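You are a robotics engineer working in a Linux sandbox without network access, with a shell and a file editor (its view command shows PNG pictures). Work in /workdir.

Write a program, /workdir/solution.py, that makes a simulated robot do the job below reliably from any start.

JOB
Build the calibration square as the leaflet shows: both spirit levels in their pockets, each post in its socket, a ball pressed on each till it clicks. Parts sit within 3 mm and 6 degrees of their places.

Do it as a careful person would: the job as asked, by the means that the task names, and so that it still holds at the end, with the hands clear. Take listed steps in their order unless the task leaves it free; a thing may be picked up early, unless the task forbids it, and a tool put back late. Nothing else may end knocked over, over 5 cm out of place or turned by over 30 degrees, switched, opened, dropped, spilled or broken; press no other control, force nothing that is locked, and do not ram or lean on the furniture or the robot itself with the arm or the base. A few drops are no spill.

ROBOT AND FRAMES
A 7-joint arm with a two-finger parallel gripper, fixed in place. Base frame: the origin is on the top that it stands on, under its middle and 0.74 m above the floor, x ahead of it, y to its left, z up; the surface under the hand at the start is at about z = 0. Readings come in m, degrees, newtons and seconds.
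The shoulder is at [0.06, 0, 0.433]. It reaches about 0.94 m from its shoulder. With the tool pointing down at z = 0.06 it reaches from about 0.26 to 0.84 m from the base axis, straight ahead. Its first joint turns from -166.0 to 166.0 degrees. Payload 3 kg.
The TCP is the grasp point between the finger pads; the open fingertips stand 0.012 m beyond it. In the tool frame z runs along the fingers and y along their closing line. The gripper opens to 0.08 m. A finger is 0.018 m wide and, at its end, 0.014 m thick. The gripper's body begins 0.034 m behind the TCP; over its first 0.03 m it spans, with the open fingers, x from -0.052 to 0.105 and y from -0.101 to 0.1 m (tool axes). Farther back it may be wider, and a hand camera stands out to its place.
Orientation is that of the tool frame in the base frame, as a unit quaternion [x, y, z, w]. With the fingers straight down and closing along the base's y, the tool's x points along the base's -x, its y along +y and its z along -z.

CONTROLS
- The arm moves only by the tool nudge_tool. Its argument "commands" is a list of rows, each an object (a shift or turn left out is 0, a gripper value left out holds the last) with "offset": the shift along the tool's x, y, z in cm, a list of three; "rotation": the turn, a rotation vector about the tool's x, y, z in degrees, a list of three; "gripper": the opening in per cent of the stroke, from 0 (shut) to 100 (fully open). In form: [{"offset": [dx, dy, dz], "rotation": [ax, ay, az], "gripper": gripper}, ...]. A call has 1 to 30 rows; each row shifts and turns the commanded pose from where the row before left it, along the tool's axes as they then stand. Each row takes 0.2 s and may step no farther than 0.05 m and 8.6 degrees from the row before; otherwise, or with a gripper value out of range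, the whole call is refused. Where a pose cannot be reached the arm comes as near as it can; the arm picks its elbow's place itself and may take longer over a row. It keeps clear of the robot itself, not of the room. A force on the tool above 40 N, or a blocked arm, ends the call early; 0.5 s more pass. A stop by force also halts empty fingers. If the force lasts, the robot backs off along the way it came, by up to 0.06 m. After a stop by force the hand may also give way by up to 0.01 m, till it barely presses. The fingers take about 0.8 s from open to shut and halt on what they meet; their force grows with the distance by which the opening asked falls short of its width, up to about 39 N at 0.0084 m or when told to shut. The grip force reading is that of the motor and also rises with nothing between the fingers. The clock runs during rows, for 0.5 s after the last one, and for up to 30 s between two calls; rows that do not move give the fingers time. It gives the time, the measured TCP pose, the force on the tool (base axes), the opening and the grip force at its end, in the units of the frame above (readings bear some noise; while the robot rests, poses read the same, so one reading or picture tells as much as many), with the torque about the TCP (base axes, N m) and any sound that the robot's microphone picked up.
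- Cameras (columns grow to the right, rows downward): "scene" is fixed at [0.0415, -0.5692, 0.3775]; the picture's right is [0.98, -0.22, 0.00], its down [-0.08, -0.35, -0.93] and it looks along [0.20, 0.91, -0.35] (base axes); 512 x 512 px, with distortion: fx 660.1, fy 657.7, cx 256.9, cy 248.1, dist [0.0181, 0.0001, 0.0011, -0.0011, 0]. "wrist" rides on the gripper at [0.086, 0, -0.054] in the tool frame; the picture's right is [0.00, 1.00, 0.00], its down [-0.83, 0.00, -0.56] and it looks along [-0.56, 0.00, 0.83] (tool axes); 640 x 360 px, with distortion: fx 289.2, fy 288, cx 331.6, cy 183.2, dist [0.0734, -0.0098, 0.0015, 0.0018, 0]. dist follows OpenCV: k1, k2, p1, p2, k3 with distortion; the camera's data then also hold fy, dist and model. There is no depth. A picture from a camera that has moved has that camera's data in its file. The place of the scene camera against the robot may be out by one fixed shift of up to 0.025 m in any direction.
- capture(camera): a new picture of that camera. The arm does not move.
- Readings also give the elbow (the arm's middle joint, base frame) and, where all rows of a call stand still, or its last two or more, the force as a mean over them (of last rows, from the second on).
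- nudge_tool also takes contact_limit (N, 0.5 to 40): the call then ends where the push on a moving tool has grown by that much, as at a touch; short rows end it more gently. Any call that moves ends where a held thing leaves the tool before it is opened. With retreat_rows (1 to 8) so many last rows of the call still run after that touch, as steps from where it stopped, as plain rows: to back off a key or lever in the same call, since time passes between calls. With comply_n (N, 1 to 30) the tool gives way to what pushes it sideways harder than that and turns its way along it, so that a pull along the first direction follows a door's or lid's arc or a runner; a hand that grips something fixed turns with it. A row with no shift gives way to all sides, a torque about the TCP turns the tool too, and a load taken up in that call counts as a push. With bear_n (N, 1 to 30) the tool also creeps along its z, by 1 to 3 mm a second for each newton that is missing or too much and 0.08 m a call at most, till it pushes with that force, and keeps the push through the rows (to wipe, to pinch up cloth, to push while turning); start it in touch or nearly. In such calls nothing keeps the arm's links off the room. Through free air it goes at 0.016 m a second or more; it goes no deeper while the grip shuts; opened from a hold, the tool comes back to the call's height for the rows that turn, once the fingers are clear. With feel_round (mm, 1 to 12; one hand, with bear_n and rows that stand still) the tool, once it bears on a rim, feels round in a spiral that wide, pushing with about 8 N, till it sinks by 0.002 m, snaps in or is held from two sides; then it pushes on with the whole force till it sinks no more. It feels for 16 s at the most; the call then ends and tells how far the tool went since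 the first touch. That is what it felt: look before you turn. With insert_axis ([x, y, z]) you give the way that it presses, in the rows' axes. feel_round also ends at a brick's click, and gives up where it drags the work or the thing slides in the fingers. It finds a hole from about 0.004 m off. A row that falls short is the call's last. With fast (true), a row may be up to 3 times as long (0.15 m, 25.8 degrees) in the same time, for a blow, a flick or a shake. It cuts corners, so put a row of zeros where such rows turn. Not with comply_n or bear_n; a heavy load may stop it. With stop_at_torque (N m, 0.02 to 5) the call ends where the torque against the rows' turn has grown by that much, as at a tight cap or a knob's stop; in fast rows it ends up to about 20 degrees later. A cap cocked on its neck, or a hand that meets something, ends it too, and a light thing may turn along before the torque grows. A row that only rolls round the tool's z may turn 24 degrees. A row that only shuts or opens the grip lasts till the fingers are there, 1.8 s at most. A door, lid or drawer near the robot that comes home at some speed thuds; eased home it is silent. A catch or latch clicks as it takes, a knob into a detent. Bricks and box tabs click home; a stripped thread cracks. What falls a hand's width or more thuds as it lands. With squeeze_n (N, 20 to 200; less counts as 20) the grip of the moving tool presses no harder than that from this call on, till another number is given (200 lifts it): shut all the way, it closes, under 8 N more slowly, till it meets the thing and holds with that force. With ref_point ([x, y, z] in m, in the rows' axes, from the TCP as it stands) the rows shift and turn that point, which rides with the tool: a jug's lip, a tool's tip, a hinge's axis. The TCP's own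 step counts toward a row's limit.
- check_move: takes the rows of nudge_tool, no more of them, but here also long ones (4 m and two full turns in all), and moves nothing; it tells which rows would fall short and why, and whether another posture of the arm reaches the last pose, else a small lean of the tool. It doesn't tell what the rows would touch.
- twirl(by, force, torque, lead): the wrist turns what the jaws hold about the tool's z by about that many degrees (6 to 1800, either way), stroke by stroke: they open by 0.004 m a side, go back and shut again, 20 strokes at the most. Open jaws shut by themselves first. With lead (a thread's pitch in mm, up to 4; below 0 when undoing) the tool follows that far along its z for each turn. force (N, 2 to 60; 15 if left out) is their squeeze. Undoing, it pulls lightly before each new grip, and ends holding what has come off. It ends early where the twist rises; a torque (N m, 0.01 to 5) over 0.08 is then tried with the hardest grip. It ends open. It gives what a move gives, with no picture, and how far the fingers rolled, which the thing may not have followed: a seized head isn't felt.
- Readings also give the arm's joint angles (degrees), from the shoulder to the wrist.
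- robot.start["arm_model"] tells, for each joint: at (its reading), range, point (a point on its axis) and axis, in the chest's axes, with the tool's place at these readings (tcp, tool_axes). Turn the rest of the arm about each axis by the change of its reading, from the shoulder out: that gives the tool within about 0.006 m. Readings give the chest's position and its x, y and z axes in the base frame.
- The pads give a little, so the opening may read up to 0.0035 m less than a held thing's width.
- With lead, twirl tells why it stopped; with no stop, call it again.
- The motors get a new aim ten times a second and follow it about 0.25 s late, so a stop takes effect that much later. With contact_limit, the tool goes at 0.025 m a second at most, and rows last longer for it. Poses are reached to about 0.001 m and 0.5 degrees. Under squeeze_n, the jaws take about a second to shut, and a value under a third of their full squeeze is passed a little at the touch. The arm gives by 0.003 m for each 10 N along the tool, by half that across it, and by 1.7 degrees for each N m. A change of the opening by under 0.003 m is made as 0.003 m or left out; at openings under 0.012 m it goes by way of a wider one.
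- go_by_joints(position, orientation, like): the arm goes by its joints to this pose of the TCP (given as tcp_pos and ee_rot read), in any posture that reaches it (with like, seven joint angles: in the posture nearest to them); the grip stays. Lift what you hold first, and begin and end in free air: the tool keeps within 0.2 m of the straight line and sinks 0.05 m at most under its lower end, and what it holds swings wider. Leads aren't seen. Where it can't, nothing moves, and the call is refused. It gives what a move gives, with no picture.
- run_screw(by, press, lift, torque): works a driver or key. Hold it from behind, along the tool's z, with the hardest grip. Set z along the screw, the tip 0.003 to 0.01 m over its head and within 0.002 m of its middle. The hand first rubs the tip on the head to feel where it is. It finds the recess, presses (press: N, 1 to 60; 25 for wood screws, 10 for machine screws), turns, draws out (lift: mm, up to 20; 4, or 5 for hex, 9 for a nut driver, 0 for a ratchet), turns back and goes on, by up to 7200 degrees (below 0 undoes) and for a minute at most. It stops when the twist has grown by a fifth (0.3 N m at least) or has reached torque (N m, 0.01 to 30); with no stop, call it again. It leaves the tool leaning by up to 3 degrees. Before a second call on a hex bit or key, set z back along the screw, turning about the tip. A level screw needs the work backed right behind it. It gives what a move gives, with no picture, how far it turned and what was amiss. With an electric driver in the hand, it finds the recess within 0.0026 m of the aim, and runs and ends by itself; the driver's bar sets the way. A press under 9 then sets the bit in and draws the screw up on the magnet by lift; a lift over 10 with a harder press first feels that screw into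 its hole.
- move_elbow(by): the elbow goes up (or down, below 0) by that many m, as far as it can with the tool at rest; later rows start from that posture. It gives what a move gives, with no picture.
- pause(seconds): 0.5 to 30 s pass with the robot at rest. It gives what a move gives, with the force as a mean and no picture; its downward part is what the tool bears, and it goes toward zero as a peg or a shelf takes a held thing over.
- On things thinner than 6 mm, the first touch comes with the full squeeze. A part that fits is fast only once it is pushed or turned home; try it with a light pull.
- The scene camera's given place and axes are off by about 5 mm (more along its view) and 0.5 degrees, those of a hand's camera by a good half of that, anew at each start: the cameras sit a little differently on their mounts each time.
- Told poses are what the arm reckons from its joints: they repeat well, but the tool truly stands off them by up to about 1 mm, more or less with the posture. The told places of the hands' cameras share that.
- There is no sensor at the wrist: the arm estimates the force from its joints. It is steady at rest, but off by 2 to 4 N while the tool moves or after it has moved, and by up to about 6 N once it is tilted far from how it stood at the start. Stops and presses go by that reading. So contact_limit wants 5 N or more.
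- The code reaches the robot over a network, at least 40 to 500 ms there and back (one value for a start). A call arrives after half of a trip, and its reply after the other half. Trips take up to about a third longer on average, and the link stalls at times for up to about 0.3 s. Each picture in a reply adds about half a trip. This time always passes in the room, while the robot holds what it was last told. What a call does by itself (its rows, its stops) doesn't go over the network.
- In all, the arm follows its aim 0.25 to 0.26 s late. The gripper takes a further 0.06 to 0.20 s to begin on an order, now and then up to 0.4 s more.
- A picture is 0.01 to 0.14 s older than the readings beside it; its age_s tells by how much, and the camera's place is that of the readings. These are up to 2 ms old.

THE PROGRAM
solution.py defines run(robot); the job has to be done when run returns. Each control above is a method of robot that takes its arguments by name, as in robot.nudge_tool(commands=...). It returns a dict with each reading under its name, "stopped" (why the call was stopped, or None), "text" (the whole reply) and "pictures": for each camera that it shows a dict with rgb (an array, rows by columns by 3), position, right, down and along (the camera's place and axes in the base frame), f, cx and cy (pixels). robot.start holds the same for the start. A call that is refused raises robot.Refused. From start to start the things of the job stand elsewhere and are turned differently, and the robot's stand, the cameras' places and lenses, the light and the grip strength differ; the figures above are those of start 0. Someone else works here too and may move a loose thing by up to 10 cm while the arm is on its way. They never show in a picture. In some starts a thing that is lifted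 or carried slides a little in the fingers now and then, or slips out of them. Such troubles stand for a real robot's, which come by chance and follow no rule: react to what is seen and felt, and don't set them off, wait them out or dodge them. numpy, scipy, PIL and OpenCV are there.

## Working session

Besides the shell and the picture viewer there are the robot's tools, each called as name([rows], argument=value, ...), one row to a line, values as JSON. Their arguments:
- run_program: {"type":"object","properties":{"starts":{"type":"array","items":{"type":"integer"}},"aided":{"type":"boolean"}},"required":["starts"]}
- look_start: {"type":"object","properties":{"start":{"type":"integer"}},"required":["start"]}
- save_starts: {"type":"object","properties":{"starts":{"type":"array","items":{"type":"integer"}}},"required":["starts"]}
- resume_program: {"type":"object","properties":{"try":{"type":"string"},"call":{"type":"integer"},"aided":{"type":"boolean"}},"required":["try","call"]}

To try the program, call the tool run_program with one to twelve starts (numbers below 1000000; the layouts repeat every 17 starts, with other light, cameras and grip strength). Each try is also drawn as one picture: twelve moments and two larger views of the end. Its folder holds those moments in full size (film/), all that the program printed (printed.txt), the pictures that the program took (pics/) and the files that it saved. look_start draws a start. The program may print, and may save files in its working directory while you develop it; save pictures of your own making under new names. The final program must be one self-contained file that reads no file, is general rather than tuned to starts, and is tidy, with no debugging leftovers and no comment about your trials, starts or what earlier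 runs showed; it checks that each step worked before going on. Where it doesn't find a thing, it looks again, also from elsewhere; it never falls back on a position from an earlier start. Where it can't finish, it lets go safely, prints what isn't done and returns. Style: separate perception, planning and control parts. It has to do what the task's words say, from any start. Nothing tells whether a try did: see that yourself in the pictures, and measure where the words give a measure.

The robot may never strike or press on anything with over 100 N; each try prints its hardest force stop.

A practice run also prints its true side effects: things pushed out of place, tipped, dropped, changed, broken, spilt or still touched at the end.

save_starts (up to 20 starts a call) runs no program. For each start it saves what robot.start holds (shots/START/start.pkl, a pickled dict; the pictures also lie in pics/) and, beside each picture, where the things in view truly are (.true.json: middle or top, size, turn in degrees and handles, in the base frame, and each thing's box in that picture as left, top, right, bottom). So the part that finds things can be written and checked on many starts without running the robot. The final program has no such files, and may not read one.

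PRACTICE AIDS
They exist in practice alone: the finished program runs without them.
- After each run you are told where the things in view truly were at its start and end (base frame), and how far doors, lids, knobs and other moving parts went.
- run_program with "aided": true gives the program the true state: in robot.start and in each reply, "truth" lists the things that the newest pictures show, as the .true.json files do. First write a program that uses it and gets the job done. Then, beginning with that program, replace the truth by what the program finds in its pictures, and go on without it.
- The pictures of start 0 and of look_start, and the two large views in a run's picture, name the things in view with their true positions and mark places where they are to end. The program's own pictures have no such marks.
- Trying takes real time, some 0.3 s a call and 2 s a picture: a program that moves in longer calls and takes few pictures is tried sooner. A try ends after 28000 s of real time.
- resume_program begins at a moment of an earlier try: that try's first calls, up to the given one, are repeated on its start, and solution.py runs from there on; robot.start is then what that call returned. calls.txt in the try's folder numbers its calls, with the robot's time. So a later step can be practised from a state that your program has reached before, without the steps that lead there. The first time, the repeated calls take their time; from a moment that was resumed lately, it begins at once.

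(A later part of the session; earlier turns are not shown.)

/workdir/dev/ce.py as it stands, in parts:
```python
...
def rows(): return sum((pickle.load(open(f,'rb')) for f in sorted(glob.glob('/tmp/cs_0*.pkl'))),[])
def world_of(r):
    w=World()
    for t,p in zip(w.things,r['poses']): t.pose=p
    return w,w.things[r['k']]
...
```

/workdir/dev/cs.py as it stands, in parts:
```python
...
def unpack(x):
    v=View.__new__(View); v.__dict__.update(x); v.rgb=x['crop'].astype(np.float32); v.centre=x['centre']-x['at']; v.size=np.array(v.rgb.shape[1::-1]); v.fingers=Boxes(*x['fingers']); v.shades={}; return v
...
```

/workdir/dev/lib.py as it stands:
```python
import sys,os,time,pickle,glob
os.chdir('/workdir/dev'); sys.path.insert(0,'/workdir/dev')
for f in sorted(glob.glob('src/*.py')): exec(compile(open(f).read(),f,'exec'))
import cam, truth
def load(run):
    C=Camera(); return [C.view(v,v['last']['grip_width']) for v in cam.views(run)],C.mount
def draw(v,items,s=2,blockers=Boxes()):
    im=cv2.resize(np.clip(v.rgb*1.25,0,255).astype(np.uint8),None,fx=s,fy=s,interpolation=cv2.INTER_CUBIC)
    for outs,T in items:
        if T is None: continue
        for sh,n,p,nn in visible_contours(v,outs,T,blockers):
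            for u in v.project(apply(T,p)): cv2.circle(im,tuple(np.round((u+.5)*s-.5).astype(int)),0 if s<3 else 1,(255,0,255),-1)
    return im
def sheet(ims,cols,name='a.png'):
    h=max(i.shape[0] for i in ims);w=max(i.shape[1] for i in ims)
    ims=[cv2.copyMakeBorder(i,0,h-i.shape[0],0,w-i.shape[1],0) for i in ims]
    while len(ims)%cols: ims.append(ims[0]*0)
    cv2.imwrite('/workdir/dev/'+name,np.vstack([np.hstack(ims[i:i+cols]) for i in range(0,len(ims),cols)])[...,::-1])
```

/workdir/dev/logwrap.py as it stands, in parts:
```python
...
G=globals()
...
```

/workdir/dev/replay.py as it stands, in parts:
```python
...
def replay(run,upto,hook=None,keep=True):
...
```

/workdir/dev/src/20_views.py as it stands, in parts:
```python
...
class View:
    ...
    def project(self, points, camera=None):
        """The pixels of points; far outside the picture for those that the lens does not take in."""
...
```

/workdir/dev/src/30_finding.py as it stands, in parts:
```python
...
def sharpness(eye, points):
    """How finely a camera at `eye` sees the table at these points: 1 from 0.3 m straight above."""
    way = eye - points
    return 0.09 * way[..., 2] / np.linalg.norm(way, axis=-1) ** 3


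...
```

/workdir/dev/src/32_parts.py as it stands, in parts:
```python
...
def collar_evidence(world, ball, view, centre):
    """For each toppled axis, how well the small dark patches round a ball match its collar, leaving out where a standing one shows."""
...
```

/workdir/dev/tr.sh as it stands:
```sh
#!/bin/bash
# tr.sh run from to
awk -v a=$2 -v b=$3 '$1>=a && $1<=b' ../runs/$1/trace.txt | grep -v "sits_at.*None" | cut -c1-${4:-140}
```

run_program(starts=[76,77,78,79,80,81,82,83,84,85,86,87], aided=true)

```text
start 76: the program ran to its end; ended at 506 s after 376 calls; force stops 0; side effects: none; picture: runs/027_start76/film.png
truly, at the start (base frame, m): calibration frame middle [0.473, -0.202, 0.016], turned 101.0 degrees; spirit level middle [0.774, -0.258, 0.008], turned -10.0 degrees; spirit level middle [0.824, -0.342, 0.008], turned 156.0 degrees; red post middle [0.246, -0.21, 0.032], turned -22.0 degrees; yellow post middle [0.153, -0.173, 0.052], turned -22.0 degrees; green post middle [0.292, -0.228, 0.042], turned -22.0 degrees; blue post middle [0.199, -0.191, 0.062], turned -22.0 degrees; marker ball middle [0.827, -0.275, 0.01], turned -106.0 degrees; marker ball middle [0.822, -0.162, 0.01], turned -101.0 degrees; marker ball middle [0.702, -0.051, 0.01], turned 124.0 degrees; marker ball middle [0.707, -0.094, 0.022], turned -121.0 degrees; post board middle [0.223, -0.2, 0.01], turned -22.0 degrees
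truly, at the end (base frame, m): calibration frame middle [0.473, -0.202, 0.016], turned 101.0 degrees; spirit level middle [0.53, -0.142, 0.026], turned 101.0 degrees; spirit level middle [0.494, -0.309, 0.026], turned 11.0 degrees; red post middle [0.56, -0.297, 0.044], turned 1.0 degrees; yellow post middle [0.542, -0.204, 0.064], turned 81.0 degrees; green post middle [0.518, -0.081, 0.054], turned -11.0 degrees; blue post middle [0.428, -0.323, 0.074], turned 3.0 degrees; marker ball middle [0.428, -0.323, 0.132], turned 10.0 degrees; marker ball middle [0.518, -0.081, 0.092], turned 105.0 degrees; marker ball middle [0.56, -0.297, 0.072], turned -46.0 degrees; marker ball middle [0.542, -0.204, 0.112], turned -95.0 degrees; leaflet middle [0.453, 0.154, 0.133], turned -3.0 degrees; post board middle [0.223, -0.2, 0.01], turned -22.0 degrees; ball board middle [0.76, -0.1, 0.009], turned 0.0 degrees
At the level in the short arm: the spirit level slipped out of the fingers.
real 647 s cpu 60 s calls 377

start 77: the program ran to its end; ended at 871 s after 486 calls; force stops 0; side effects: none; picture: runs/027_start77/film.png
truly, at the start (base frame, m): calibration frame middle [0.479, 0.268, 0.016], turned 115.0 degrees; spirit level middle [0.432, -0.149, 0.008], turned 67.0 degrees; spirit level middle [0.371, 0.112, 0.008], turned 48.0 degrees; red post middle [0.642, 0.417, 0.032], turned -167.0 degrees; yellow post middle [0.739, 0.439, 0.052], turned -167.0 degrees; green post middle [0.593, 0.405, 0.042], turned -167.0 degrees; blue post middle [0.691, 0.428, 0.062], turned -167.0 degrees; marker ball middle [0.255, -0.084, 0.01], turned 5.0 degrees; marker ball middle [0.582, 0.063, 0.01], turned 117.0 degrees; marker ball middle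 [0.276, -0.035, 0.01], turned -66.0 degrees; marker ball middle [0.395, 0.025, 0.01], turned 147.0 degrees
truly, at the end (base frame, m): calibration frame middle [0.479, 0.268, 0.016], turned 115.0 degrees; spirit level middle [0.525, 0.168, 0.026], turned -155.0 degrees; spirit level middle [0.519, 0.34, 0.026], turned -65.0 degrees; red post middle [0.587, 0.197, 0.044], turned -9.0 degrees; yellow post middle [0.547, 0.283, 0.064], turned 14.0 degrees; green post middle [0.494, 0.397, 0.054], turned 100.0 degrees; blue post middle [0.464, 0.14, 0.074], turned -7.0 degrees; marker ball middle [0.494, 0.397, 0.092], turned 81.0 degrees; marker ball middle [0.547, 0.283, 0.112], turned 22.0 degrees; marker ball middle [0.587, 0.197, 0.072], turned -116.0 degrees; marker ball middle [0.395, 0.025, 0.01], turned 147.0 degrees
At the ball on the red post: the ball is turned otherwise than it seemed.
At the ball on the blue post: the ball is turned otherwise than it seemed.
At the ball on the blue post: the ball is turned otherwise than it seemed.
At the ball on the blue post: the ball is turned otherwise than it seemed.
At the ball on the blue post: the ball is turned otherwise than it seemed.
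At the ball on the blue post: the ball is turned otherwise than it seemed.
At the ball on the blue post: the ball is turned otherwise than it seemed.
At the ball on the blue post: the ball is turned otherwise than it seemed.
At the ball on the blue post: the ball is turned otherwise than it seemed.
At the ball on the blue post: the ball is turned otherwise than it seemed.
At the ball on the blue post: the ball is turned otherwise than it seemed.
At the ball on the blue post: the ball is turned otherwise than it seemed.
At the ball on the blue post: the ball is turned otherwise than it seemed.
At the ball on the blue post: the ball is turned otherwise than it seemed.
At the ball on the blue post: the ball is turned otherwise than it seemed.
At the ball on the blue post: the ball is turned otherwise than it seemed.
Not done: the ball on the blue post.
real 931 s cpu 133 s calls 487

start 78: the program ran to its end; ended at 721 s after 490 calls; force stops 0; side effects: none; picture: runs/027_start78/film.png
truly, at the start (base frame, m): calibration frame middle [0.588, 0.111, 0.016], turned -92.0 degrees; spirit level middle [0.289, -0.074, 0.008], turned -76.0 degrees; spirit level middle [0.233, 0.196, 0.008], turned 19.0 degrees; red post middle [0.8, 0.128, 0.032], turned 175.0 degrees; yellow post middle [0.899, 0.12, 0.052], turned 175.0 degrees; green post middle [0.75, 0.132, 0.042], turned 175.0 degrees; blue post middle [0.85, 0.124, 0.062], turned 175.0 degrees; marker ball middle [0.372, 0.008, 0.01], turned 151.0 degrees; marker ball middle [0.41, -0.047, 0.01], turned -23.0 degrees; marker ball middle [0.214, 0.067, 0.01], turned 126.0 degrees; marker ball middle [0.349, 0.092, 0.01], turned 58.0 degrees; leaflet middle [0.567, -0.26, 0.133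], turned -177.0 degrees; ball board middle [0.24, 0.0, 0.009], turned 180.0 degrees; post board middle [0.825, 0.126, 0.01], turned 175.0 degrees
truly, at the end (base frame, m): calibration frame middle [0.588, 0.111, 0.016], turned -92.0 degrees; spirit level middle [0.593, 0.221, 0.026], turned -3.0 degrees; spirit level middle [0.518, 0.066, 0.026], turned 88.0 degrees; red post middle [0.525, 0.224, 0.044], turned 66.0 degrees; yellow post middle [0.521, 0.129, 0.064], turned 7.0 degrees; green post middle [0.516, 0.004, 0.054], turned 40.0 degrees; blue post middle [0.66, 0.218, 0.074], turned 7.0 degrees; marker ball middle [0.66, 0.218, 0.132], turned -163.0 degrees; marker ball middle [0.525, 0.224, 0.072], turned -25.0 degrees; marker ball middle [0.521, 0.129, 0.112], turned 109.0 degrees; marker ball middle [0.516, 0.004, 0.092], turned 41.0 degrees; post board middle [0.826, 0.127, 0.01], turned 175.0 degrees
At the ball on the red post: the arm stopped on its way: the held thing left the tool; the commanded pose is now the measured one.
Backing off: the ball slipped out of the fingers.
real 910 s cpu 108 s calls 491

start 79: the program ran to its end; ended at 466 s after 366 calls; force stops 0; side effects: none; picture: runs/027_start79/film.png
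truly, at the start (base frame, m): calibration frame middle [0.394, 0.061, 0.016], turned -165.0 degrees; spirit level middle [0.709, 0.282, 0.008], turned -115.0 degrees; spirit level middle [0.605, 0.083, 0.008], turned 90.0 degrees; red post middle [0.167, 0.262, 0.032], turned -14.0 degrees; yellow post middle [0.07, 0.285, 0.052], turned -14.0 degrees; green post middle [0.216, 0.25, 0.042], turned -14.0 degrees; blue post middle [0.119, 0.273, 0.062], turned -14.0 degrees; marker ball middle [0.798, 0.12, 0.01], turned 48.0 degrees; marker ball middle [0.627, 0.421, 0.022], turned 63.0 degrees; marker ball middle [0.639, 0.166, 0.01], turned 75.0 degrees; marker ball middle [0.688, 0.352, 0.01], turned 172.0 degrees; leaflet middle [0.354, 0.516, 0.133], turned 13.0 degrees; post board middle [0.143, 0.268, 0.01], turned -14.0 degrees; ball board middle [0.701, 0.435, 0.009], turned -2.0 degrees
truly, at the end (base frame, m): calibration frame middle [0.394, 0.061, 0.016], turned -165.0 degrees; spirit level middle [0.331, 0.115, 0.026], turned -166.0 degrees; spirit level middle [0.5, 0.089, 0.026], turned -76.0 degrees; red post middle [0.483, 0.154, 0.044], turned -15.0 degrees; yellow post middle [0.391, 0.13, 0.064], turned -118.0 degrees; green post middle [0.271, 0.099, 0.054], turned -42.0 degrees; blue post middle [0.517, 0.024, 0.074], turned -88.0 degrees; marker ball middle [0.391, 0.13, 0.112], turned 48.0 degrees; marker ball middle [0.517, 0.024, 0.132], turned -45.0 degrees; marker ball middle [0.271, 0.099, 0.092], turned 89.0 degrees; marker ball middle [0.483, 0.154, 0.072], turned 28.0 degrees
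real 632 s cpu 62 s calls 367

start 80: the program ran to its end; ended at 633 s after 406 calls; force stops 0; side effects: none; picture: runs/027_start80/film.png
truly, at the start (base frame, m): calibration frame middle [0.388, 0.15, 0.016], turned -20.0 degrees; spirit level middle [0.39, 0.354, 0.008], turned 22.0 degrees; spirit level middle [0.452, 0.309, 0.008], turned -11.0 degrees; red post middle [0.196, 0.382, 0.032], turned 3.0 degrees; yellow post middle [0.096, 0.376, 0.052], turned 3.0 degrees; green post middle [0.246, 0.385, 0.042], turned 3.0 degrees; blue post middle [0.146, 0.379, 0.062], turned 3.0 degrees; marker ball middle [0.728, 0.39, 0.01], turned -168.0 degrees; marker ball middle [0.635, 0.128, 0.01], turned 148.0 degrees; marker ball middle [0.519, 0.335, 0.01], turned 94.0 degrees; marker ball middle [0.661, 0.362, 0.01], turned 77.0 degrees
truly, at the end (base frame, m): calibration frame middle [0.388, 0.15, 0.016], turned -20.0 degrees; spirit level middle [0.285, 0.188, 0.026], turned -110.0 degrees; spirit level middle [0.41, 0.07, 0.026], turned 160.0 degrees; red post middle [0.261, 0.124, 0.044], turned 73.0 degrees; yellow post middle [0.351, 0.092, 0.064], turned -99.0 degrees; green post middle [0.468, 0.049, 0.054], turned -170.0 degrees; blue post middle [0.308, 0.251, 0.074], turned -165.0 degrees; marker ball middle [0.308, 0.251, 0.132], turned 52.0 degrees; marker ball middle [0.261, 0.124, 0.072], turned 139.0 degrees; marker ball middle [0.351, 0.092, 0.112], turned 58.0 degrees; marker ball middle [0.468, 0.049, 0.092], turned 85.0 degrees
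At the yellow post: the arm stopped on its way: the held thing left the tool; the commanded pose is now the measured one.
Backing off: the yellow post slipped out of the fingers.
real 757 s cpu 77 s calls 407

start 81: the program ran to its end; ended at 480 s after 358 calls; force stops 0; side effects: none; picture: runs/027_start81/film.png
truly, at the start (base frame, m): calibration frame middle [0.104, 0.514, 0.016], turned 25.0 degrees; spirit level middle [0.375, 0.501, 0.008], turned 127.0 degrees; spirit level middle [0.352, 0.163, 0.008], turned -52.0 degrees; red post middle [0.224, 0.739, 0.032], turned -51.0 degrees; yellow post middle [0.16, 0.816, 0.052], turned -51.0 degrees; green post middle [0.255, 0.701, 0.042], turned -51.0 degrees; blue post middle [0.192, 0.778, 0.062], turned -51.0 degrees; marker ball middle [0.346, 0.195, 0.01], turned 114.0 degrees; marker ball middle [0.203, 0.244, 0.01], turned -40.0 degrees; marker ball middle [0.211, 0.102, 0.01], turned -180.0 degrees; marker ball middle [0.398, 0.173, 0.01], turned 152.0 degrees; post board middle [0.208, 0.759, 0.01], turned -51.0 degrees
truly, at the end (base frame, m): calibration frame middle [0.104, 0.514, 0.016], turned 25.0 degrees; spirit level middle [0.176, 0.473, 0.026], turned 25.0 degrees; spirit level middle [0.004, 0.467, 0.026], turned 115.0 degrees; red post middle [0.033, 0.406, 0.044], turned 52.0 degrees; yellow post middle [0.119, 0.447, 0.064], turned 124.0 degrees; green post middle [0.232, 0.5, 0.054], turned -70.0 degrees; blue post middle [-0.025, 0.528, 0.074], turned 157.0 degrees; marker ball middle [0.232, 0.5, 0.092], turned -116.0 degrees; marker ball middle [0.119, 0.447, 0.112], turned -90.0 degrees; marker ball middle [-0.025, 0.528, 0.132], turned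 -94.0 degrees; marker ball middle [0.033, 0.406, 0.072], turned 57.0 degrees; leaflet middle [0.558, 0.507, 0.133], turned -91.0 degrees; post board middle [0.207, 0.759, 0.01], turned -51.0 degrees; ball board middle [0.3, 0.24, 0.009], turned -90.0 degrees
real 662 s cpu 61 s calls 359

start 82: the program ran to its end; ended at 939 s after 575 calls; force stops 0; side effects: none; picture: runs/027_start82/film.png
truly, at the start (base frame, m): calibration frame middle [0.396, 0.281, 0.016], turned 8.0 degrees; spirit level middle [0.737, 0.454, 0.008], turned 139.0 degrees; spirit level middle [0.588, 0.452, 0.008], turned -136.0 degrees; red post middle [0.136, 0.327, 0.032], turned -11.0 degrees; yellow post middle [0.038, 0.346, 0.052], turned -11.0 degrees; green post middle [0.186, 0.318, 0.042], turned -11.0 degrees; blue post middle [0.087, 0.337, 0.062], turned -11.0 degrees; marker ball middle [0.683, 0.345, 0.01], turned 74.0 degrees; marker ball middle [0.617, 0.443, 0.01], turned 159.0 degrees; marker ball middle [0.738, 0.224, 0.01], turned 117.0 degrees; marker ball middle [0.679, 0.134, 0.01], turned -115.0 degrees; leaflet middle [0.305, 0.525, 0.133], turned -3.0 degrees; post board middle [0.112, 0.332, 0.01], turned -11.0 degrees
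truly, at the end (base frame, m): calibration frame middle [0.396, 0.281, 0.016], turned 8.0 degrees; spirit level middle [0.287, 0.267, 0.026], turned -82.0 degrees; spirit level middle [0.452, 0.221, 0.026], turned -172.0 degrees; red post middle [0.296, 0.199, 0.044], turned -1.0 degrees; yellow post middle [0.39, 0.213, 0.064], turned -154.0 degrees; green post middle [0.514, 0.229, 0.054], turned 19.0 degrees; blue post middle [0.278, 0.333, 0.074], turned 87.0 degrees; marker ball middle [0.39, 0.213, 0.112], turned -24.0 degrees; marker ball middle [0.502, 0.58, 0.012], turned 2.0 degrees; marker ball middle [0.514, 0.229, 0.092], turned -176.0 degrees; marker ball middle [0.296, 0.199, 0.072], turned -123.0 degrees; leaflet middle [0.305, 0.525, 0.133], turned -3.0 degrees; ball board middle [0.66, 0.3, 0.009], turned 0.0 degrees; post board middle [0.112, 0.332, 0.01], turned -10.0 degrees
At the green post: the green post did not go in.
At the ball on the blue post: the arm stopped on its way: the held thing left the tool; the commanded pose is now the measured one.
Backing off: the ball slipped out of the fingers.
At the ball on the blue post: no part for it is in reach.
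At the ball on the blue post: no part for it is in reach.
At the ball on the blue post: no part for it is in reach.
Not done: the ball on the blue post.
real 1082 s cpu 202 s calls 576

start 83: the program ran to its end; ended at 542 s after 370 calls; force stops 0; side effects: none; picture: runs/027_start83/film.png
truly, at the start (base frame, m): calibration frame middle [0.199, -0.317, 0.016], turned -74.0 degrees; spirit level middle [0.105, -0.763, 0.008], turned -136.0 degrees; spirit level middle [0.063, -0.583, 0.008], turned 38.0 degrees; red post middle [0.302, -0.072, 0.032], turned -59.0 degrees; yellow post middle [0.251, 0.014, 0.052], turned -59.0 degrees; green post middle [0.328, -0.114, 0.042], turned -59.0 degrees; blue post middle [0.276, -0.029, 0.062], turned -59.0 degrees; marker ball middle [0.227, -0.521, 0.01], turned -130.0 degrees; marker ball middle [0.276, -0.778, 0.01], turned 34.0 degrees; marker ball middle [0.36, -0.484, 0.01], turned -83.0 degrees; marker ball middle [0.216, -0.647, 0.01], turned 83.0 degrees; ball board middle [0.3, -0.61, 0.009], turned -90.0 degrees
truly, at the end (base frame, m): calibration frame middle [0.199, -0.317, 0.016], turned -74.0 degrees; spirit level middle [0.169, -0.211, 0.026], turned 16.0 degrees; spirit level middle [0.146, -0.382, 0.026], turned 106.0 degrees; red post middle [0.104, -0.229, 0.044], turned -105.0 degrees; yellow post middle [0.13, -0.321, 0.064], turned 167.0 degrees; green post middle [0.164, -0.441, 0.054], turned -114.0 degrees; blue post middle [0.234, -0.193, 0.074], turned -101.0 degrees; marker ball middle [0.104, -0.229, 0.072], turned -113.0 degrees; marker ball middle [0.234, -0.193, 0.132], turned -146.0 degrees; marker ball middle [0.13, -0.321, 0.112], turned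 -37.0 degrees; marker ball middle [0.164, -0.441, 0.092], turned -49.0 degrees; leaflet middle [0.52, -0.285, 0.133], turned -100.0 degrees; ball board middle [0.3, -0.61, 0.009], turned -90.0 degrees
real 681 s cpu 62 s calls 371

start 84: the program ran to its end; ended at 811 s after 490 calls; force stops 0; side effects: none; picture: runs/027_start84/film.png
truly, at the start (base frame, m): calibration frame middle [0.439, 0.048, 0.016], turned -111.0 degrees; spirit level middle [0.638, -0.003, 0.008], turned 26.0 degrees; spirit level middle [0.826, 0.009, 0.008], turned -49.0 degrees; red post middle [0.269, 0.315, 0.032], turned -2.0 degrees; yellow post middle [0.169, 0.318, 0.052], turned -2.0 degrees; green post middle [0.319, 0.313, 0.042], turned -2.0 degrees; blue post middle [0.219, 0.317, 0.062], turned -2.0 degrees; marker ball middle [0.749, 0.213, 0.022], turned -14.0 degrees; marker ball middle [0.835, 0.316, 0.01], turned 72.0 degrees; marker ball middle [0.427, 0.327, 0.01], turned -177.0 degrees; marker ball middle [0.651, 0.333, 0.01], turned 67.0 degrees; post board middle [0.244, 0.316, 0.01], turned -2.0 degrees; leaflet middle [0.445, 0.492, 0.133], turned 7.0 degrees
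truly, at the end (base frame, m): calibration frame middle [0.439, 0.048, 0.016], turned -111.0 degrees; spirit level middle [0.359, 0.027, 0.026], turned 69.0 degrees; spirit level middle [0.479, 0.151, 0.026], turned 158.0 degrees; red post middle [0.416, 0.175, 0.044], turned 70.0 degrees; yellow post middle [0.382, 0.087, 0.064], turned -2.0 degrees; green post middle [0.336, -0.03, 0.054], turned -48.0 degrees; blue post middle [0.542, 0.127, 0.074], turned -113.0 degrees; marker ball middle [0.382, 0.087, 0.112], turned 160.0 degrees; marker ball middle [0.542, 0.127, 0.132], turned 97.0 degrees; marker ball middle [0.336, -0.03, 0.092], turned -139.0 degrees; marker ball middle [0.416, 0.175, 0.072], turned 61.0 degrees; post board middle [0.243, 0.315, 0.01], turned -1.0 degrees; leaflet middle [0.445, 0.492, 0.133], turned 7.0 degrees; ball board middle [0.705, 0.209, 0.009], turned -7.0 degrees
At the level in the long arm: the spirit level is no longer where it was.
At the ball on the blue post: the ball is turned otherwise than it seemed.
real 963 s cpu 140 s calls 491

start 85: the program ran to its end; ended at 816 s after 536 calls; force stops 0; side effects: none; picture: runs/027_start85/film.png
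truly, at the start (base frame, m): calibration frame middle [0.214, 0.32, 0.016], turned -150.0 degrees; spirit level middle [0.158, 0.089, 0.008], turned 156.0 degrees; spirit level middle [0.228, 0.13, 0.008], turned 123.0 degrees; red post middle [0.283, 0.583, 0.032], turned -110.0 degrees; yellow post middle [0.317, 0.677, 0.052], turned -110.0 degrees; green post middle [0.266, 0.536, 0.042], turned -110.0 degrees; blue post middle [0.3, 0.63, 0.062], turned -110.0 degrees; marker ball middle [0.344, -0.079, 0.01], turned 83.0 degrees; marker ball middle [0.27, -0.127, 0.01], turned -97.0 degrees; marker ball middle [0.207, -0.027, 0.01], turned -175.0 degrees; marker ball middle [0.374, 0.046, 0.01], turned 158.0 degrees; leaflet middle [0.536, 0.384, 0.133], turned -87.0 degrees; post board middle [0.291, 0.606, 0.01], turned -110.0 degrees; ball board middle [0.3, 0.04, 0.009], turned -90.0 degrees
truly, at the end (base frame, m): calibration frame middle [0.214, 0.32, 0.016], turned -150.0 degrees; spirit level middle [0.31, 0.374, 0.026], turned -60.0 degrees; spirit level middle [0.139, 0.355, 0.026], turned 30.0 degrees; red post middle [0.276, 0.433, 0.044], turned -111.0 degrees; yellow post middle [0.193, 0.386, 0.064], turned -128.0 degrees; green post middle [0.085, 0.324, 0.054], turned -79.0 degrees; blue post middle [0.343, 0.317, 0.074], turned 56.0 degrees; marker ball middle [0.085, 0.324, 0.092], turned -142.0 degrees; marker ball middle [0.193, 0.386, 0.112], turned -22.0 degrees; marker ball middle [0.343, 0.317, 0.132], turned -145.0 degrees; marker ball middle [0.276, 0.433, 0.072], turned -82.0 degrees; leaflet middle [0.536, 0.384, 0.133], turned -87.0 degrees; post board middle [0.291, 0.606, 0.01], turned -110.0 degrees
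At the level in the long arm: the spirit level is no longer where it was.
At the level in the short arm: the arm cannot go down here.
At the level in the short arm: the arm cannot go down here.
At the level in the short arm: the arm cannot go down here.
At the level in the short arm: the frame is no longer where it was.
At the yellow post: the arm stopped on its way: the held thing left the tool; the commanded pose is now the measured one.
Backing off: the yellow post slipped out of the fingers.
At the yellow post: the robot refused: it found no way there; nothing moved.
At the yellow post: the robot refused: it found no way there; nothing moved.
At the yellow post: the robot refused: it found no way there; nothing moved.
At the yellow post: the robot refused: it found no way there; nothing moved.
At the yellow post: the robot refused: it found no way there; nothing moved.
At the yellow post: the robot refused: it found no way there; nothing moved.
At the yellow post: the robot refused: it found no way there; nothing moved.
At the yellow post: the robot refused: it found no way there; nothing moved.
At the yellow post: the robot refused: it found no way there; nothing moved.
At the yellow post: the robot refused: it found no way there; nothing moved.
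At the yellow post: the robot refused: it found no way there; nothing moved.
At the yellow post: the robot refused: it found no way there; nothing moved.
At the yellow post: the robot refused: it found no way there; nothing moved.
real 985 s cpu 151 s calls 537

start 86: the program ran to its end; ended at 504 s after 342 calls; force stops 0; side effects: none; picture: runs/027_start86/film.png
truly, at the start (base frame, m): calibration frame middle [0.414, 0.106, 0.016], turned -104.0 degrees; spirit level middle [0.377, 0.28, 0.008], turned -3.0 degrees; spirit level middle [0.617, 0.376, 0.008], turned -102.0 degrees; red post middle [0.314, 0.332, 0.032], turned 2.0 degrees; yellow post middle [0.214, 0.329, 0.052], turned 2.0 degrees; green post middle [0.364, 0.334, 0.042], turned 2.0 degrees; blue post middle [0.264, 0.331, 0.062], turned 2.0 degrees; marker ball middle [0.766, 0.309, 0.022], turned -54.0 degrees; marker ball middle [0.799, 0.18, 0.01], turned 27.0 degrees; marker ball middle [0.542, 0.325, 0.01], turned 81.0 degrees; marker ball middle [0.618, 0.134, 0.01], turned -172.0 degrees; ball board middle [0.679, 0.313, 0.009], turned 2.0 degrees
truly, at the end (base frame, m): calibration frame middle [0.414, 0.106, 0.016], turned -104.0 degrees; spirit level middle [0.44, 0.213, 0.026], turned -14.0 degrees; spirit level middle [0.337, 0.075, 0.026], turned -103.0 degrees; red post middle [0.374, 0.229, 0.044], turned 80.0 degrees; yellow post middle [0.352, 0.137, 0.064], turned 5.0 degrees; green post middle [0.322, 0.015, 0.054], turned -10.0 degrees; blue post middle [0.505, 0.197, 0.074], turned -55.0 degrees; marker ball middle [0.505, 0.197, 0.132], turned 97.0 degrees; marker ball middle [0.374, 0.229, 0.072], turned -92.0 degrees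; marker ball middle [0.352, 0.137, 0.112], turned 38.0 degrees; marker ball middle [0.322, 0.015, 0.092], turned 160.0 degrees; post board middle [0.289, 0.332, 0.01], turned 2.0 degrees
real 650 s cpu 60 s calls 343

start 87: the program ran to its end; ended at 551 s after 344 calls; force stops 0; side effects: none; picture: runs/027_start87/film.png
truly, at the start (base frame, m): calibration frame middle [0.357, 0.214, 0.016], turned -83.0 degrees; spirit level middle [0.519, 0.185, 0.008], turned 40.0 degrees; spirit level middle [0.672, 0.163, 0.008], turned 91.0 degrees; red post middle [0.136, 0.415, 0.032], turned -35.0 degrees; yellow post middle [0.054, 0.472, 0.052], turned -35.0 degrees; green post middle [0.177, 0.387, 0.042], turned -35.0 degrees; blue post middle [0.095, 0.444, 0.062], turned -35.0 degrees; marker ball middle [0.756, 0.175, 0.01], turned -37.0 degrees; marker ball middle [0.628, 0.118, 0.01], turned 165.0 degrees; marker ball middle [0.54, 0.117, 0.01], turned -43.0 degrees; marker ball middle [0.553, 0.379, 0.01], turned 141.0 degrees; post board middle [0.115, 0.43, 0.01], turned -35.0 degrees; leaflet middle [0.501, 0.524, 0.133], turned -4.0 degrees
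truly, at the end (base frame, m): calibration frame middle [0.357, 0.214, 0.016], turned -83.0 degrees; spirit level middle [0.344, 0.323, 0.026], turned 7.0 degrees; spirit level middle [0.295, 0.158, 0.026], turned 96.0 degrees; red post middle [0.277, 0.315, 0.044], turned 168.0 degrees; yellow post middle [0.288, 0.221, 0.064], turned 48.0 degrees; green post middle [0.303, 0.097, 0.054], turned -57.0 degrees; blue post middle [0.411, 0.331, 0.074], turned 169.0 degrees; marker ball middle [0.277, 0.315, 0.072], turned -135.0 degrees; marker ball middle [0.303, 0.097, 0.092], turned 157.0 degrees; marker ball middle [0.288, 0.221, 0.112], turned -51.0 degrees; marker ball middle [0.411, 0.331, 0.132], turned 60.0 degrees; post board middle [0.115, 0.429, 0.01], turned -35.0 degrees; leaflet middle [0.501, 0.524, 0.133], turned -4.0 degrees
real 686 s cpu 69 s calls 345
```

```bash
cd /workdir/dev; bash tr.sh 027_start77 325 372 130 | head -30; sed -n '/^def collar_pose/,/^def find_balls/p' src/32_parts.py; sed -n '/^def turned_as_seen/,/^def /p' src/32_parts.py; python - <<'E'
import pickle
L=pickle.load(open('/workdir/runs/027_start77/log.pkl','rb'))
print([t for t in L[400][2]['truth'] if 'ball' in t['name'] and t['centre'][2]<.02])
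E
```

```text
 326 fit_hold sup 0.97 seen 0.71 d [-0.1 -0.   0. ] turn [-0.  -0.3 -0. ] 
 326 track yellow post n3 sup 0.95 seen 1.00 d [ 0.1 -0.1 -0.1] turn [-0.2  0.   0. ] 
 332 _insert off [1.  1.  1.7] F [-3.1 -1.  18.3] 
 335 put done ball c0.2 at [0.546 0.283 0.117] yaw 25 tilt -8 open 26 rise 7 -> the ball on the yellow post 
 335 plan_pick ball c12.1 at [0.371 0.026 0.018] yaw -72 tilt 42 open 75 rise 42 -> None (6s)
 341 track ball n1 sup 0.64 seen 1.00 d [0. 0. 0.] turn [0. 0. 0.] 
 343 track ball n2 sup 0.61 seen 1.00 d [-1.2 -0.2  0.1] turn [0. 0. 0.] 
 343 take SETBACK the ball is turned otherwise than it seemed
 344 plan_pick ball c0.3 at [0.395 0.025 0.015] yaw 135 tilt 8 open 27 rise 8 -> None 
 351 track ball n1 sup 0.62 seen 1.00 d [0.5 0.5 0. ] turn [0. 0. 0.] 
 353 track ball n2 sup 0.61 seen 1.00 d [ 0.9 -0.4 -0. ] turn [0. 0. 0.] 
 353 take SETBACK the ball is turned otherwise than it seemed
 354 plan_pick ball c12.1 at [0.371 0.026 0.018] yaw -72 tilt 42 open 75 rise 42 -> None (6s)
 361 track ball n1 sup 0.63 seen 1.00 d [-1.   0.5  0. ] turn [0. 0. 0.] 
 363 track ball n2 sup 0.58 seen 1.00 d [-0.3 -0.4  0.1] turn [0. 0. 0.] 
 363 take SETBACK the ball is turned otherwise than it seemed
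 364 plan_pick ball c0.3 at [0.395 0.025 0.015] yaw 135 tilt 8 open 27 rise 8 -> None 
 371 track ball n1 sup 0.60 seen 1.00 d [2. 1. 0.] turn [0. 0. 0.] 
def collar_pose(world, ball, views, T):
    """T turned to where the views show the ball's collar. If they show none, it lies as in T if they allow that, or else it stands."""
    centre = T[:3, 3]
    evidence = np.average([collar_evidence(world, ball, view, centre) for view in views], 0, [sharpness(view.eye, centre) for view in views])
    among_pins = centre[2] > BALL_BOARD_TOP + BALL_HEIGHT / 2
    if evidence.max() > COLLAR_EVIDENCE * (3 if among_pins else 1):
        return pose_along(centre, TOPPLED_AXES[evidence.argmax()])
    as_before = TOPPLED_AXES @ T[:3, 2] > np.cos(np.radians(10))
    return T if (evidence[as_before] > -COLLAR_EVIDENCE).any() else pose(centre)


def bubble_pose(world, level, views, T):
    """T rolled about the level's length so that z leaves the face with the bubble, or else the face seen least."""
    blockers, options = occluders(world, level), [T @ pose(turn=k * np.pi / 2 * EX) for k in (0, 1, -1, 2)]
    marks = np.array([(x, y, LEVEL_HALF[2]) for x in (0, -0.013, 0.013) for y in (-0.0012, 0.0012)])
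    scores = []
    for option in options:
        points, score = apply(option, marks), 0.0
        for view in views:
            facing = unit(view.eye - points[0]) @ option[:3, 2]
            if facing > 0.3 and view.sees(points, blockers).all():
                rgb = sample(view.rgb, view.project(points))
                paleness = rgb[:, 2] / (rgb[:, 1] + 1)
                score += (paleness[:2].mean() - paleness[2:].mean() - 0.08) * facing * sharpness(view.eye, points[0])
        scores.append(score)
    return options[int(np.argmax(scores))]


def fit_raised_ball(world, ball, views, guess):
    """The pose of a ball on a post near `guess`; no support unless its outline is filled with grey."""
    fit = fit_outlines(views, ball.outlines[:1], guess, [0.002] * 3 + [0] * 3, occluders(world, ball), (4, 2.5, 2))
    inside = fit.pose[:3, 3] + 0.7 * BALL_RADIUS * directions(80)
    rgb = np.vstack([sample(view.rgb, view.project(inside[view.sees(inside, occluders(world, ball))])) for view in views])
    return fit if (np.ptp(rgb, axis=1) < 0.25 * rgb.mean(1) + 4).sum() > 0.85 * len(rgb) else fit._replace(support=0.0)


def fit_part(world, part, views, guess):
    """The pose of a level, a post or a ball near `guess`."""
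    if part.kind != "ball":
        return fit_coloured(world, part, views, guess)
    return (fit_raised_ball if guess[2, 3] > SOCKET_TOP + POST_LENGTH["red"] else fit_ball)(world, part, views, guess)


def turned_as_seen(world, part, views, T):
    """T turned so that its z axis shows which side a ball or a level turns up."""
    return {"ball": collar_pose, "level": bubble_pose}[part.kind](world, part, views, T) if part.kind != "post" else T


def find_coloured(world, part, views):
    """Finds a level or a post: in the holes that show its colour, or wherever else that colour shows."""
    blockers, fits = occluders(world, part), []
    spots = coloured_spots(views, part.colour, blockers.grown(-0.008) + world.tall_solids())
    if part.kind == "post":
        holes = post_holes(world)
        fill = colour_fill(views, part, [pose(hole) for hole in holes], blockers)
        spots = [hole + POST_LENGTH[part.colour] / 2 * UP for hole in holes[fill > 0.4]] + spots
    for spot in spots:
        showing = best_views(views, spot, blockers)
        if len(showing) >= 2 and not any(fit.support > 0.75 for fit in fits):
            fits.append(fit_at_spot(world, part, showing, spot))
    fits = [fit for fit in fits if fit.support > WELL_SEEN and blockers.distance(part.body.at(fit.pose).poses[:1, :3, 3])[0] > 0]
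    if fits:
        T = best_fit(fits).pose
        part.pose = turned_as_seen(world, part, best_views(views, T[:3, 3], blockers), T)


def find_balls(world, wanted, views):
def turned_as_seen(world, part, views, T):
    """T turned so that its z axis shows which side a ball or a level turns up."""
    return {"ball": collar_pose, "level": bubble_pose}[part.kind](world, part, views, T) if part.kind != "post" else T


def find_coloured(world, part, views):
[{'name': 'marker ball', 'centre': [0.395, 0.025, 0.01], 'size': [0.019, 0.019, 0.02], 'yaw': 147.0, 'tilt': 0, 'foot_top_z': [0.0, 0.02]}, {'name': 'ball board', 'centre': [0.382, -0.043, 0.009], 'size': [0.21, 0.04, 0.017], 'yaw': -135.0, 'tilt': 0, 'foot_top_z': [0.0, 0.017]}]
```

```bash
cd /workdir/dev; sed -n '/^def collar_evidence/,/^def collar_pose/p' src/32_parts.py; grep -n "COLLAR_EVIDENCE =\|TOPPLED_AXES =" -A1 src/*.py | cut -c1-220; cat > q3.py <<'E'
import sys,numpy as np,io,contextlib,pickle,cv2
import replay as R_
rec=[];ims=[]
def hook(G,R):
    old=G['collar_pose']
    def cp(world,ball,views,T):
        out=old(world,ball,views,T); c=T[:3,3]
        if np.linalg.norm(c[:2]-[.395,.025])<.02:
            E=np.array([G['collar_evidence'](world,ball,v,c) for v in views]); w=[G['sharpness'](v.eye,c) for v in views]; e=np.average(E,0,w); k=e.argmax()
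            rec.append('%d n%d c%s in %s best %s %.2f per view %s w %s -> %s'%(R.i,len(views),(c*1e3).round(1),T[:3,2].round(1),G['TOPPLED_AXES'][k].round(1),e[k],E[:,k].round(2),np.round(w,1),out[:3,2].round(1)))
            if R.i in(343,353) or len(rec)==3:
                for v in views:
                    u=v.project(c); s=3.0*v.focal[0]*.0095/np.linalg.norm(v.eye-c); M=np.array([[120/s,0,120-120/s*u[0]],[0,120/s,120-120/s*u[1]]])
                    ims.append(cv2.warpAffine(np.clip(v.rgb*1.4,0,255).astype(np.uint8),M,(240,240),flags=cv2.INTER_CUBIC))
        return out
    G['collar_pose']=cp
with contextlib.redirect_stdout(io.StringIO()): R_.replay('027_start77',364,hook,keep=False)
print('\n'.join(rec))
while len(ims)%4: ims.append(ims[0]*0)
cv2.imwrite('a.png',np.vstack([np.hstack(ims[i:i+4]) for i in range(0,len(ims),4)])[...,::-1])
E
OMP_NUM_THREADS=1 python q3.py
```

```text
def collar_evidence(world, ball, view, centre):
    """For each toppled axis, how well the small dark patches round a ball match its collar, leaving out where a standing one shows."""
    cell, (ray, right, above) = 0.0006, (vectors[0, 0] for vectors in across_sight(view, centre[None]))
    across = ground_grid((0, 0), 0.017, cell, 0) @ [right, above, ray]
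    off, points = np.linalg.norm(across, axis=2), (centre + across).reshape(-1, 3)
    before_dark = (STAND + FRAME_BARS.at(world.frame.pose) + view.fingers).grown(0.001).hide(view.eye, points + 0.05 * ray)
    shown = view.sees(points, occluders(world, ball)) & ((off.ravel() < BALL_RADIUS) | ~before_dark)
    light = sample(view.shade("light"), view.project(centre + across))
    around = cv2.morphologyEx(light, cv2.MORPH_CLOSE, cv2.getStructuringElement(cv2.MORPH_ELLIPSE, (9, 9)))
    black = (off < BALL_RADIUS) * 3 * (0.5 - light / max(np.percentile(light[off < 0.008], 70), 1))
    dark = gaussian_filter(np.maximum(1 - light / np.maximum(around, 1), black).clip(0, 0.7), 1)
    blur = np.hypot(1, 1.2 * np.linalg.norm(view.eye - centre) / view.focal[0] / cell)
    expected = 0.6 * gaussian_filter(collar_cover(across, ray, TOPPLED_AXES), (0, blur, blur))
    standing = gaussian_filter(collar_cover(across, ray, STANDING_AXES).max(0), 2)
    weight = shown.reshape(off.shape) * np.maximum(1 - 2 * standing, 0) * (cell / 0.001) ** 2
    return (weight * expected * (dark - 0.04 - 0.3 * expected)).sum((1, 2))


def collar_pose(world, ball, views, T):
src/32_parts.py:5:COLLAR_EVIDENCE = 0.3
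src/32_parts.py:6:STANDING_AXES, TOPPLED_AXES = directions(500)[:24], directions(500)[135:]
src/32_parts.py-7-
18 n4 c[395.2  25.4  10.5] in [0. 0. 1.] best [-0.5  0.8  0.4] -0.05 per view [-0.14  0.    0.   -0.  ] w [0.3 0.2 0.2 0.1] -> [0. 0. 1.]
27 n4 c[396.7  27.4  10.5] in [0. 0. 1.] best [0.9 0.3 0.4] -0.38 per view [-0.38 -0.51 -0.17 -0.29] w [1.  0.6 0.3 0.2] -> [0. 0. 1.]
224 n2 c[396.   25.7  10.1] in [0. 0. 1.] best [-0.   1.   0.2] 0.78 per view [-1.64  2.01] w [2.1 4.1] -> [-0.   1.   0.2]
343 n2 c[394.9  25.5  10.3] in [-0.   1.   0.2] best [1.  0.1 0.2] -0.59 per view [-0.51 -0.63] w [2.  4.5] -> [0. 0. 1.]
353 n2 c[396.3  25.6  10.3] in [0. 0. 1.] best [-0.   1.   0.2] 0.68 per view [-1.64  1.87] w [2.1 4.1] -> [-0.   1.   0.2]
363 n2 c[394.9  25.7  10.3] in [-0.   1.   0.2] best [1.  0.1 0.2] -0.61 per view [-0.56 -0.63] w [2.  4.5] -> [0. 0. 1.]
```

View /workdir/dev/a.png

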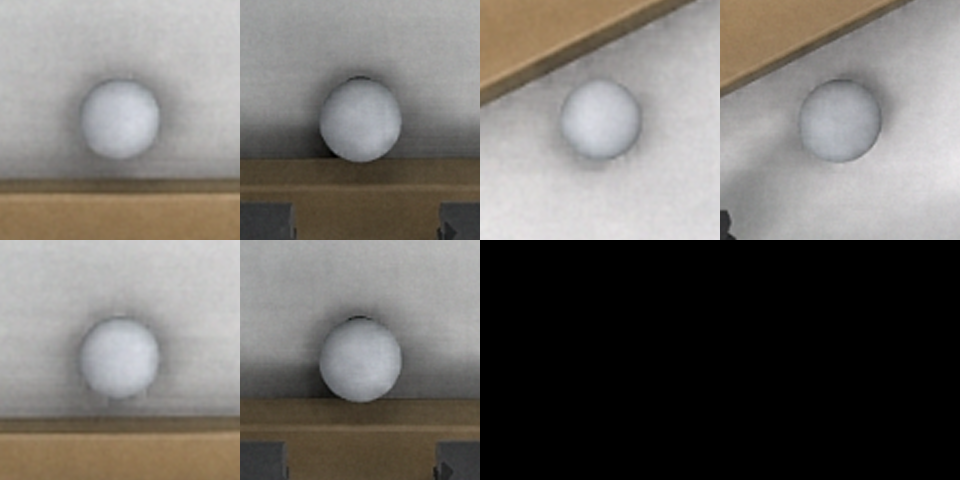

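```bash
cd /workdir/dev; cat ce3.py | head -40; sed -n '/^class Thing/,/^# /p' src/10_geometry.py | head -45; ls -la /tmp/*.pkl | head -20
```

```text
from ce import *
def one(r):
    w,b=world_of(r); V=[unpack(x) for x in r['views']]; c=r['T'][:3,3]
    e=np.average([collar_evidence(w,b,v,c) for v in V],0,[sharpness(v.eye,c) for v in V]); ab=TOPPLED_AXES@r['T'][:3,2]>np.cos(np.radians(10))
    return e.max(),np.degrees(lean_of(collar_pose(w,b,V,r['T']))),np.degrees(lean_of(r['T'])),e[ab].max() if ab.any() else np.nan,c[2]
if __name__=='__main__':
    R=rows(); A=np.array(Pool(2).map(one,R)); t=np.array([r['truth']['tilt'] for r in R]); top=t>45; tab=A[:,4]<.0172
    print(len(R),'top',top.sum(),'missed',(A[top,1]<45).sum(),'false',(A[~top,1]>45).sum())
    for nm,m in(('table',tab),('raised',~tab)): print(nm,(m&~top).sum(),'upright',np.sort(A[m&~top,0])[-8:].round(2),(m&top).sum(),'top',np.sort(A[m&top,0])[:16].round(2))
    print('as before, truly top',np.sort(A[top&(A[:,2]>45),3])[:10].round(2),'truly upright',np.sort(A[~top&(A[:,2]>45),3]).round(2))
    bad=[k for k in range(len(R)) if (A[k,1]>45)!=top[k]]; ims=[]
    for k in bad[:30]: im=crops(R[k],120); cv2.putText(im,'%.2f'%A[k,0],(2,112),0,.5,(255,0,0),1); ims.append(im)
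    sheet(ims,3)
class Thing:
    """Something on the table: convex outlines, front ones first, to find it by, and boxes to keep clear of."""
    name: str
    kind: str
    colour: str
    outlines: list
    body: Boxes
    pose: np.ndarray = None
    place: object = None
    last_seen: np.ndarray = None

    @property
    def middle(self):
        return apply(self.pose, self.body.poses[0, :3, 3])

    def bottom_at(self, T):
        return min(apply(T, outline.points)[:, 2].min() for outline in self.outlines)

    def forget(self):
        self.last_seen, self.pose, self.place = self.middle, None, None


# The frame's origin is on the table under the corner socket; x runs along the long arm.
-rw-r--r-- 1 agent agent     3136 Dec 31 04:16 /tmp/a.pkl
-rw-r--r-- 1 agent agent     3097 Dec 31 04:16 /tmp/b.pkl
-rw-r--r-- 1 agent agent    54687 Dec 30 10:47 /tmp/b1.pkl
-rw-r--r-- 1 agent agent  6637017 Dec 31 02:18 /tmp/cs_016_start2.pkl
-rw-r--r-- 1 agent agent  5022977 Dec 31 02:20 /tmp/cs_018_start9.pkl
-rw-r--r-- 1 agent agent  4302842 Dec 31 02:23 /tmp/cs_019_start15.pkl
-rw-r--r-- 1 agent agent 12452656 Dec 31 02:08 /tmp/cs_020_start35.pkl
-rw-r--r-- 1 agent agent  7886042 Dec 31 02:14 /tmp/cs_020_start38.pkl
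-rw-r--r-- 1 agent agent  4892013 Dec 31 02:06 /tmp/cs_021_start35.pkl
-rw-r--r-- 1 agent agent  4114870 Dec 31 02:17 /tmp/cs_021_start42.pkl
-rw-r--r-- 1 agent agent  2361026 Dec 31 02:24 /tmp/cs_023_start16.pkl
-rw-r--r-- 1 agent agent  5544010 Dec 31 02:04 /tmp/cs_023_start35.pkl
-rw-r--r-- 1 agent agent  3976273 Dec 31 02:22 /tmp/cs_023_start42.pkl
-rw-r--r-- 1 agent agent  5925741 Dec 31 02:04 /tmp/cs_023_start5.pkl
-rw-r--r-- 1 agent agent     2292 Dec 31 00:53 /tmp/hbias.pkl
-rw-r--r-- 1 agent agent    88415 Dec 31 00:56 /tmp/he3.pkl
-rw-r--r-- 1 agent agent    32212 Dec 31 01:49 /tmp/he4.pkl
-rw-r--r-- 1 agent agent    88383 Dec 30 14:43 /tmp/holds_016_start0.pkl
-rw-r--r-- 1 agent agent   107791 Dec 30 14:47 /tmp/holds_016_start1.pkl
-rw-r--r-- 1 agent agent   111947 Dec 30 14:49 /tmp/holds_016_start2.pkl
```

```bash
cd /workdir/dev; cat ce.py | head -22; cat cs.py | head -30; cat > ce4.py <<'E'
from ce import *
def one(r):
    w,b=world_of(r); V=[unpack(x) for x in r['views']]; c=r['T'][:3,3]
    return np.array([collar_evidence(w,b,v,c) for v in V]),np.array([sharpness(v.eye,c) for v in V]),c[2],r['truth']['tilt']
if __name__=='__main__':
    A=Pool(2).map(one,rows()); A=[a for a in A if a[2]<.0172]; top=np.array([a[3]>45 for a in A])
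    for nm,f in (('mean',lambda E,w:np.average(E,0,w)),('neg x2',lambda E,w:np.average(E+np.minimum(E,0),0,w)),('neg beyond .5 x4',lambda E,w:np.average(E+3*np.minimum(E+.5,0),0,w)),('cap 1.2',lambda E,w:np.average(np.minimum(E,1.2),0,w))):
        s=np.array([f(a[0],a[1]).max() for a in A]); print(nm,'| up',np.sort(s[~top])[-5:].round(2),'| top',np.sort(s[top])[:10].round(2),top.sum(),(~top).sum(),'| case77 %.2f'%f(np.array([[-1.64],[2.01]]),[2.1,4.1])[0])
E
OMP_NUM_THREADS=1 python ce4.py
```

```text
# collar evaluation
from cs import *
from multiprocessing import Pool
if os.path.exists('new_collar.py'): exec(open('new_collar.py').read())
def rows(): return sum((pickle.load(open(f,'rb')) for f in sorted(glob.glob('/tmp/cs_0*.pkl'))),[])
def world_of(r):
    w=World()
    for t,p in zip(w.things,r['poses']): t.pose=p
    return w,w.things[r['k']]
def crops(r,k=160):
    out=[]
    for x in r['views'][:4]:
        v=unpack(x); u=v.project(r['T'][:3,3]); s=290*.02/np.linalg.norm(v.eye-r['T'][:3,3]); M=np.array([[k/2/s,0,k/2-u[0]*k/2/s],[0,k/2/s,k/2-u[1]*k/2/s]])
        out.append(cv2.warpAffine(np.clip(v.rgb*1.3,0,255).astype(np.uint8),M,(k,k),flags=cv2.INTER_CUBIC))
    im=np.hstack(out+[out[0]*0]*(4-len(out))); cv2.putText(im,'%s:%d t%d'%(r['run'],r['call'],r['truth']['tilt']),(2,12),0,.45,(255,0,0),1); return im
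if __name__=='__main__':
    R=rows(); top=[r for r in R if r['truth']['tilt']>45]; print(len(R),len(top))
    got=lambda r:np.degrees(lean_of(r['got']))
    miss=[r for r in top if got(r)<45]; false=[r for r in R if r['truth']['tilt']<=45 and got(r)>45]
    print('missed',len(miss),'false',len(false),'wrong lean',sum(abs(got(r)-r['truth']['tilt'])>25 for r in top if got(r)>45)); print(top[0]['truth'])
    sheet([crops(r,120) for r in (miss[::max(1,len(miss)//27)][:27]+false[:6])],3)
# collects every collar_pose call with truth -> /tmp/cs_RUN.pkl
from lib import *
import replay as R_, io, contextlib
def pack(v,c):
    u=v.project(c).astype(int); r=int(290*.04/np.linalg.norm(v.eye-c))+6; a=np.maximum(u-r,0)
    return dict(at=a,crop=v.rgb[a[1]:u[1]+r,a[0]:u[0]+r].astype(np.float16),mount=v.mount.copy(),fingers=(v.fingers.poses,v.fingers.halves),**{k:getattr(v,k) for k in('told','focal','centre','dist','size','tool')})
def unpack(x):
    v=View.__new__(View); v.__dict__.update(x); v.rgb=x['crop'].astype(np.float32); v.centre=x['centre']-x['at']; v.size=np.array(v.rgb.shape[1::-1]); v.fingers=Boxes(*x['fingers']); v.shades={}; return v
def collect(run):
    rows=[]
    def hook(G,R):
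        f=G['collar_pose']
        def g(w,b,V,T):
            r=f(w,b,V,T); c=T[:3,3]
            t=[t for v in V for t in v.truth or [] if 'marker' in t['name'] and np.linalg.norm(np.array(t['centre'])-c)<.009]
            if t: rows.append(dict(run=run,call=R.i,T=T.copy(),got=r,truth=t[0],views=[pack(v,c) for v in V],k=w.things.index(b),poses=[x.pose for x in w.things]))
            return r
        G['collar_pose']=g
    try:
        with contextlib.redirect_stdout(io.StringIO()): R_.replay(run,900,hook,False)
    except Exception as e: print(run,repr(e)[:80])
    pickle.dump(rows,open(f'/tmp/cs_{run}.pkl','wb')); return len(rows),sum(r['truth']['tilt']>45 for r in rows)
if __name__=='__main__':
    from multiprocessing import Pool
    print(Pool(2,maxtasksperchild=1).map(collect,sys.argv[1:],1))
mean | up [0.17 0.2  0.24 0.26 0.32] | top [-0.13 -0.06  0.    0.    0.03  0.18  0.3   0.33  0.33  0.35] 77 310 | case77 0.77
neg x2 | up [0.12 0.17 0.2  0.24 0.25] | top [-0.28 -0.15  0.    0.    0.03  0.18  0.3   0.3   0.33  0.34] 77 310 | case77 0.22
neg beyond .5 x4 | up [0.17 0.2  0.24 0.26 0.32] | top [-0.13 -0.06  0.    0.    0.03  0.18  0.3   0.33  0.33  0.35] 77 310 | case77 -0.38
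cap 1.2 | up [0.17 0.2  0.24 0.26 0.32] | top [-0.13 -0.06  0.    0.    0.03  0.18  0.3   0.33  0.33  0.35] 77 310 | case77 0.24
```

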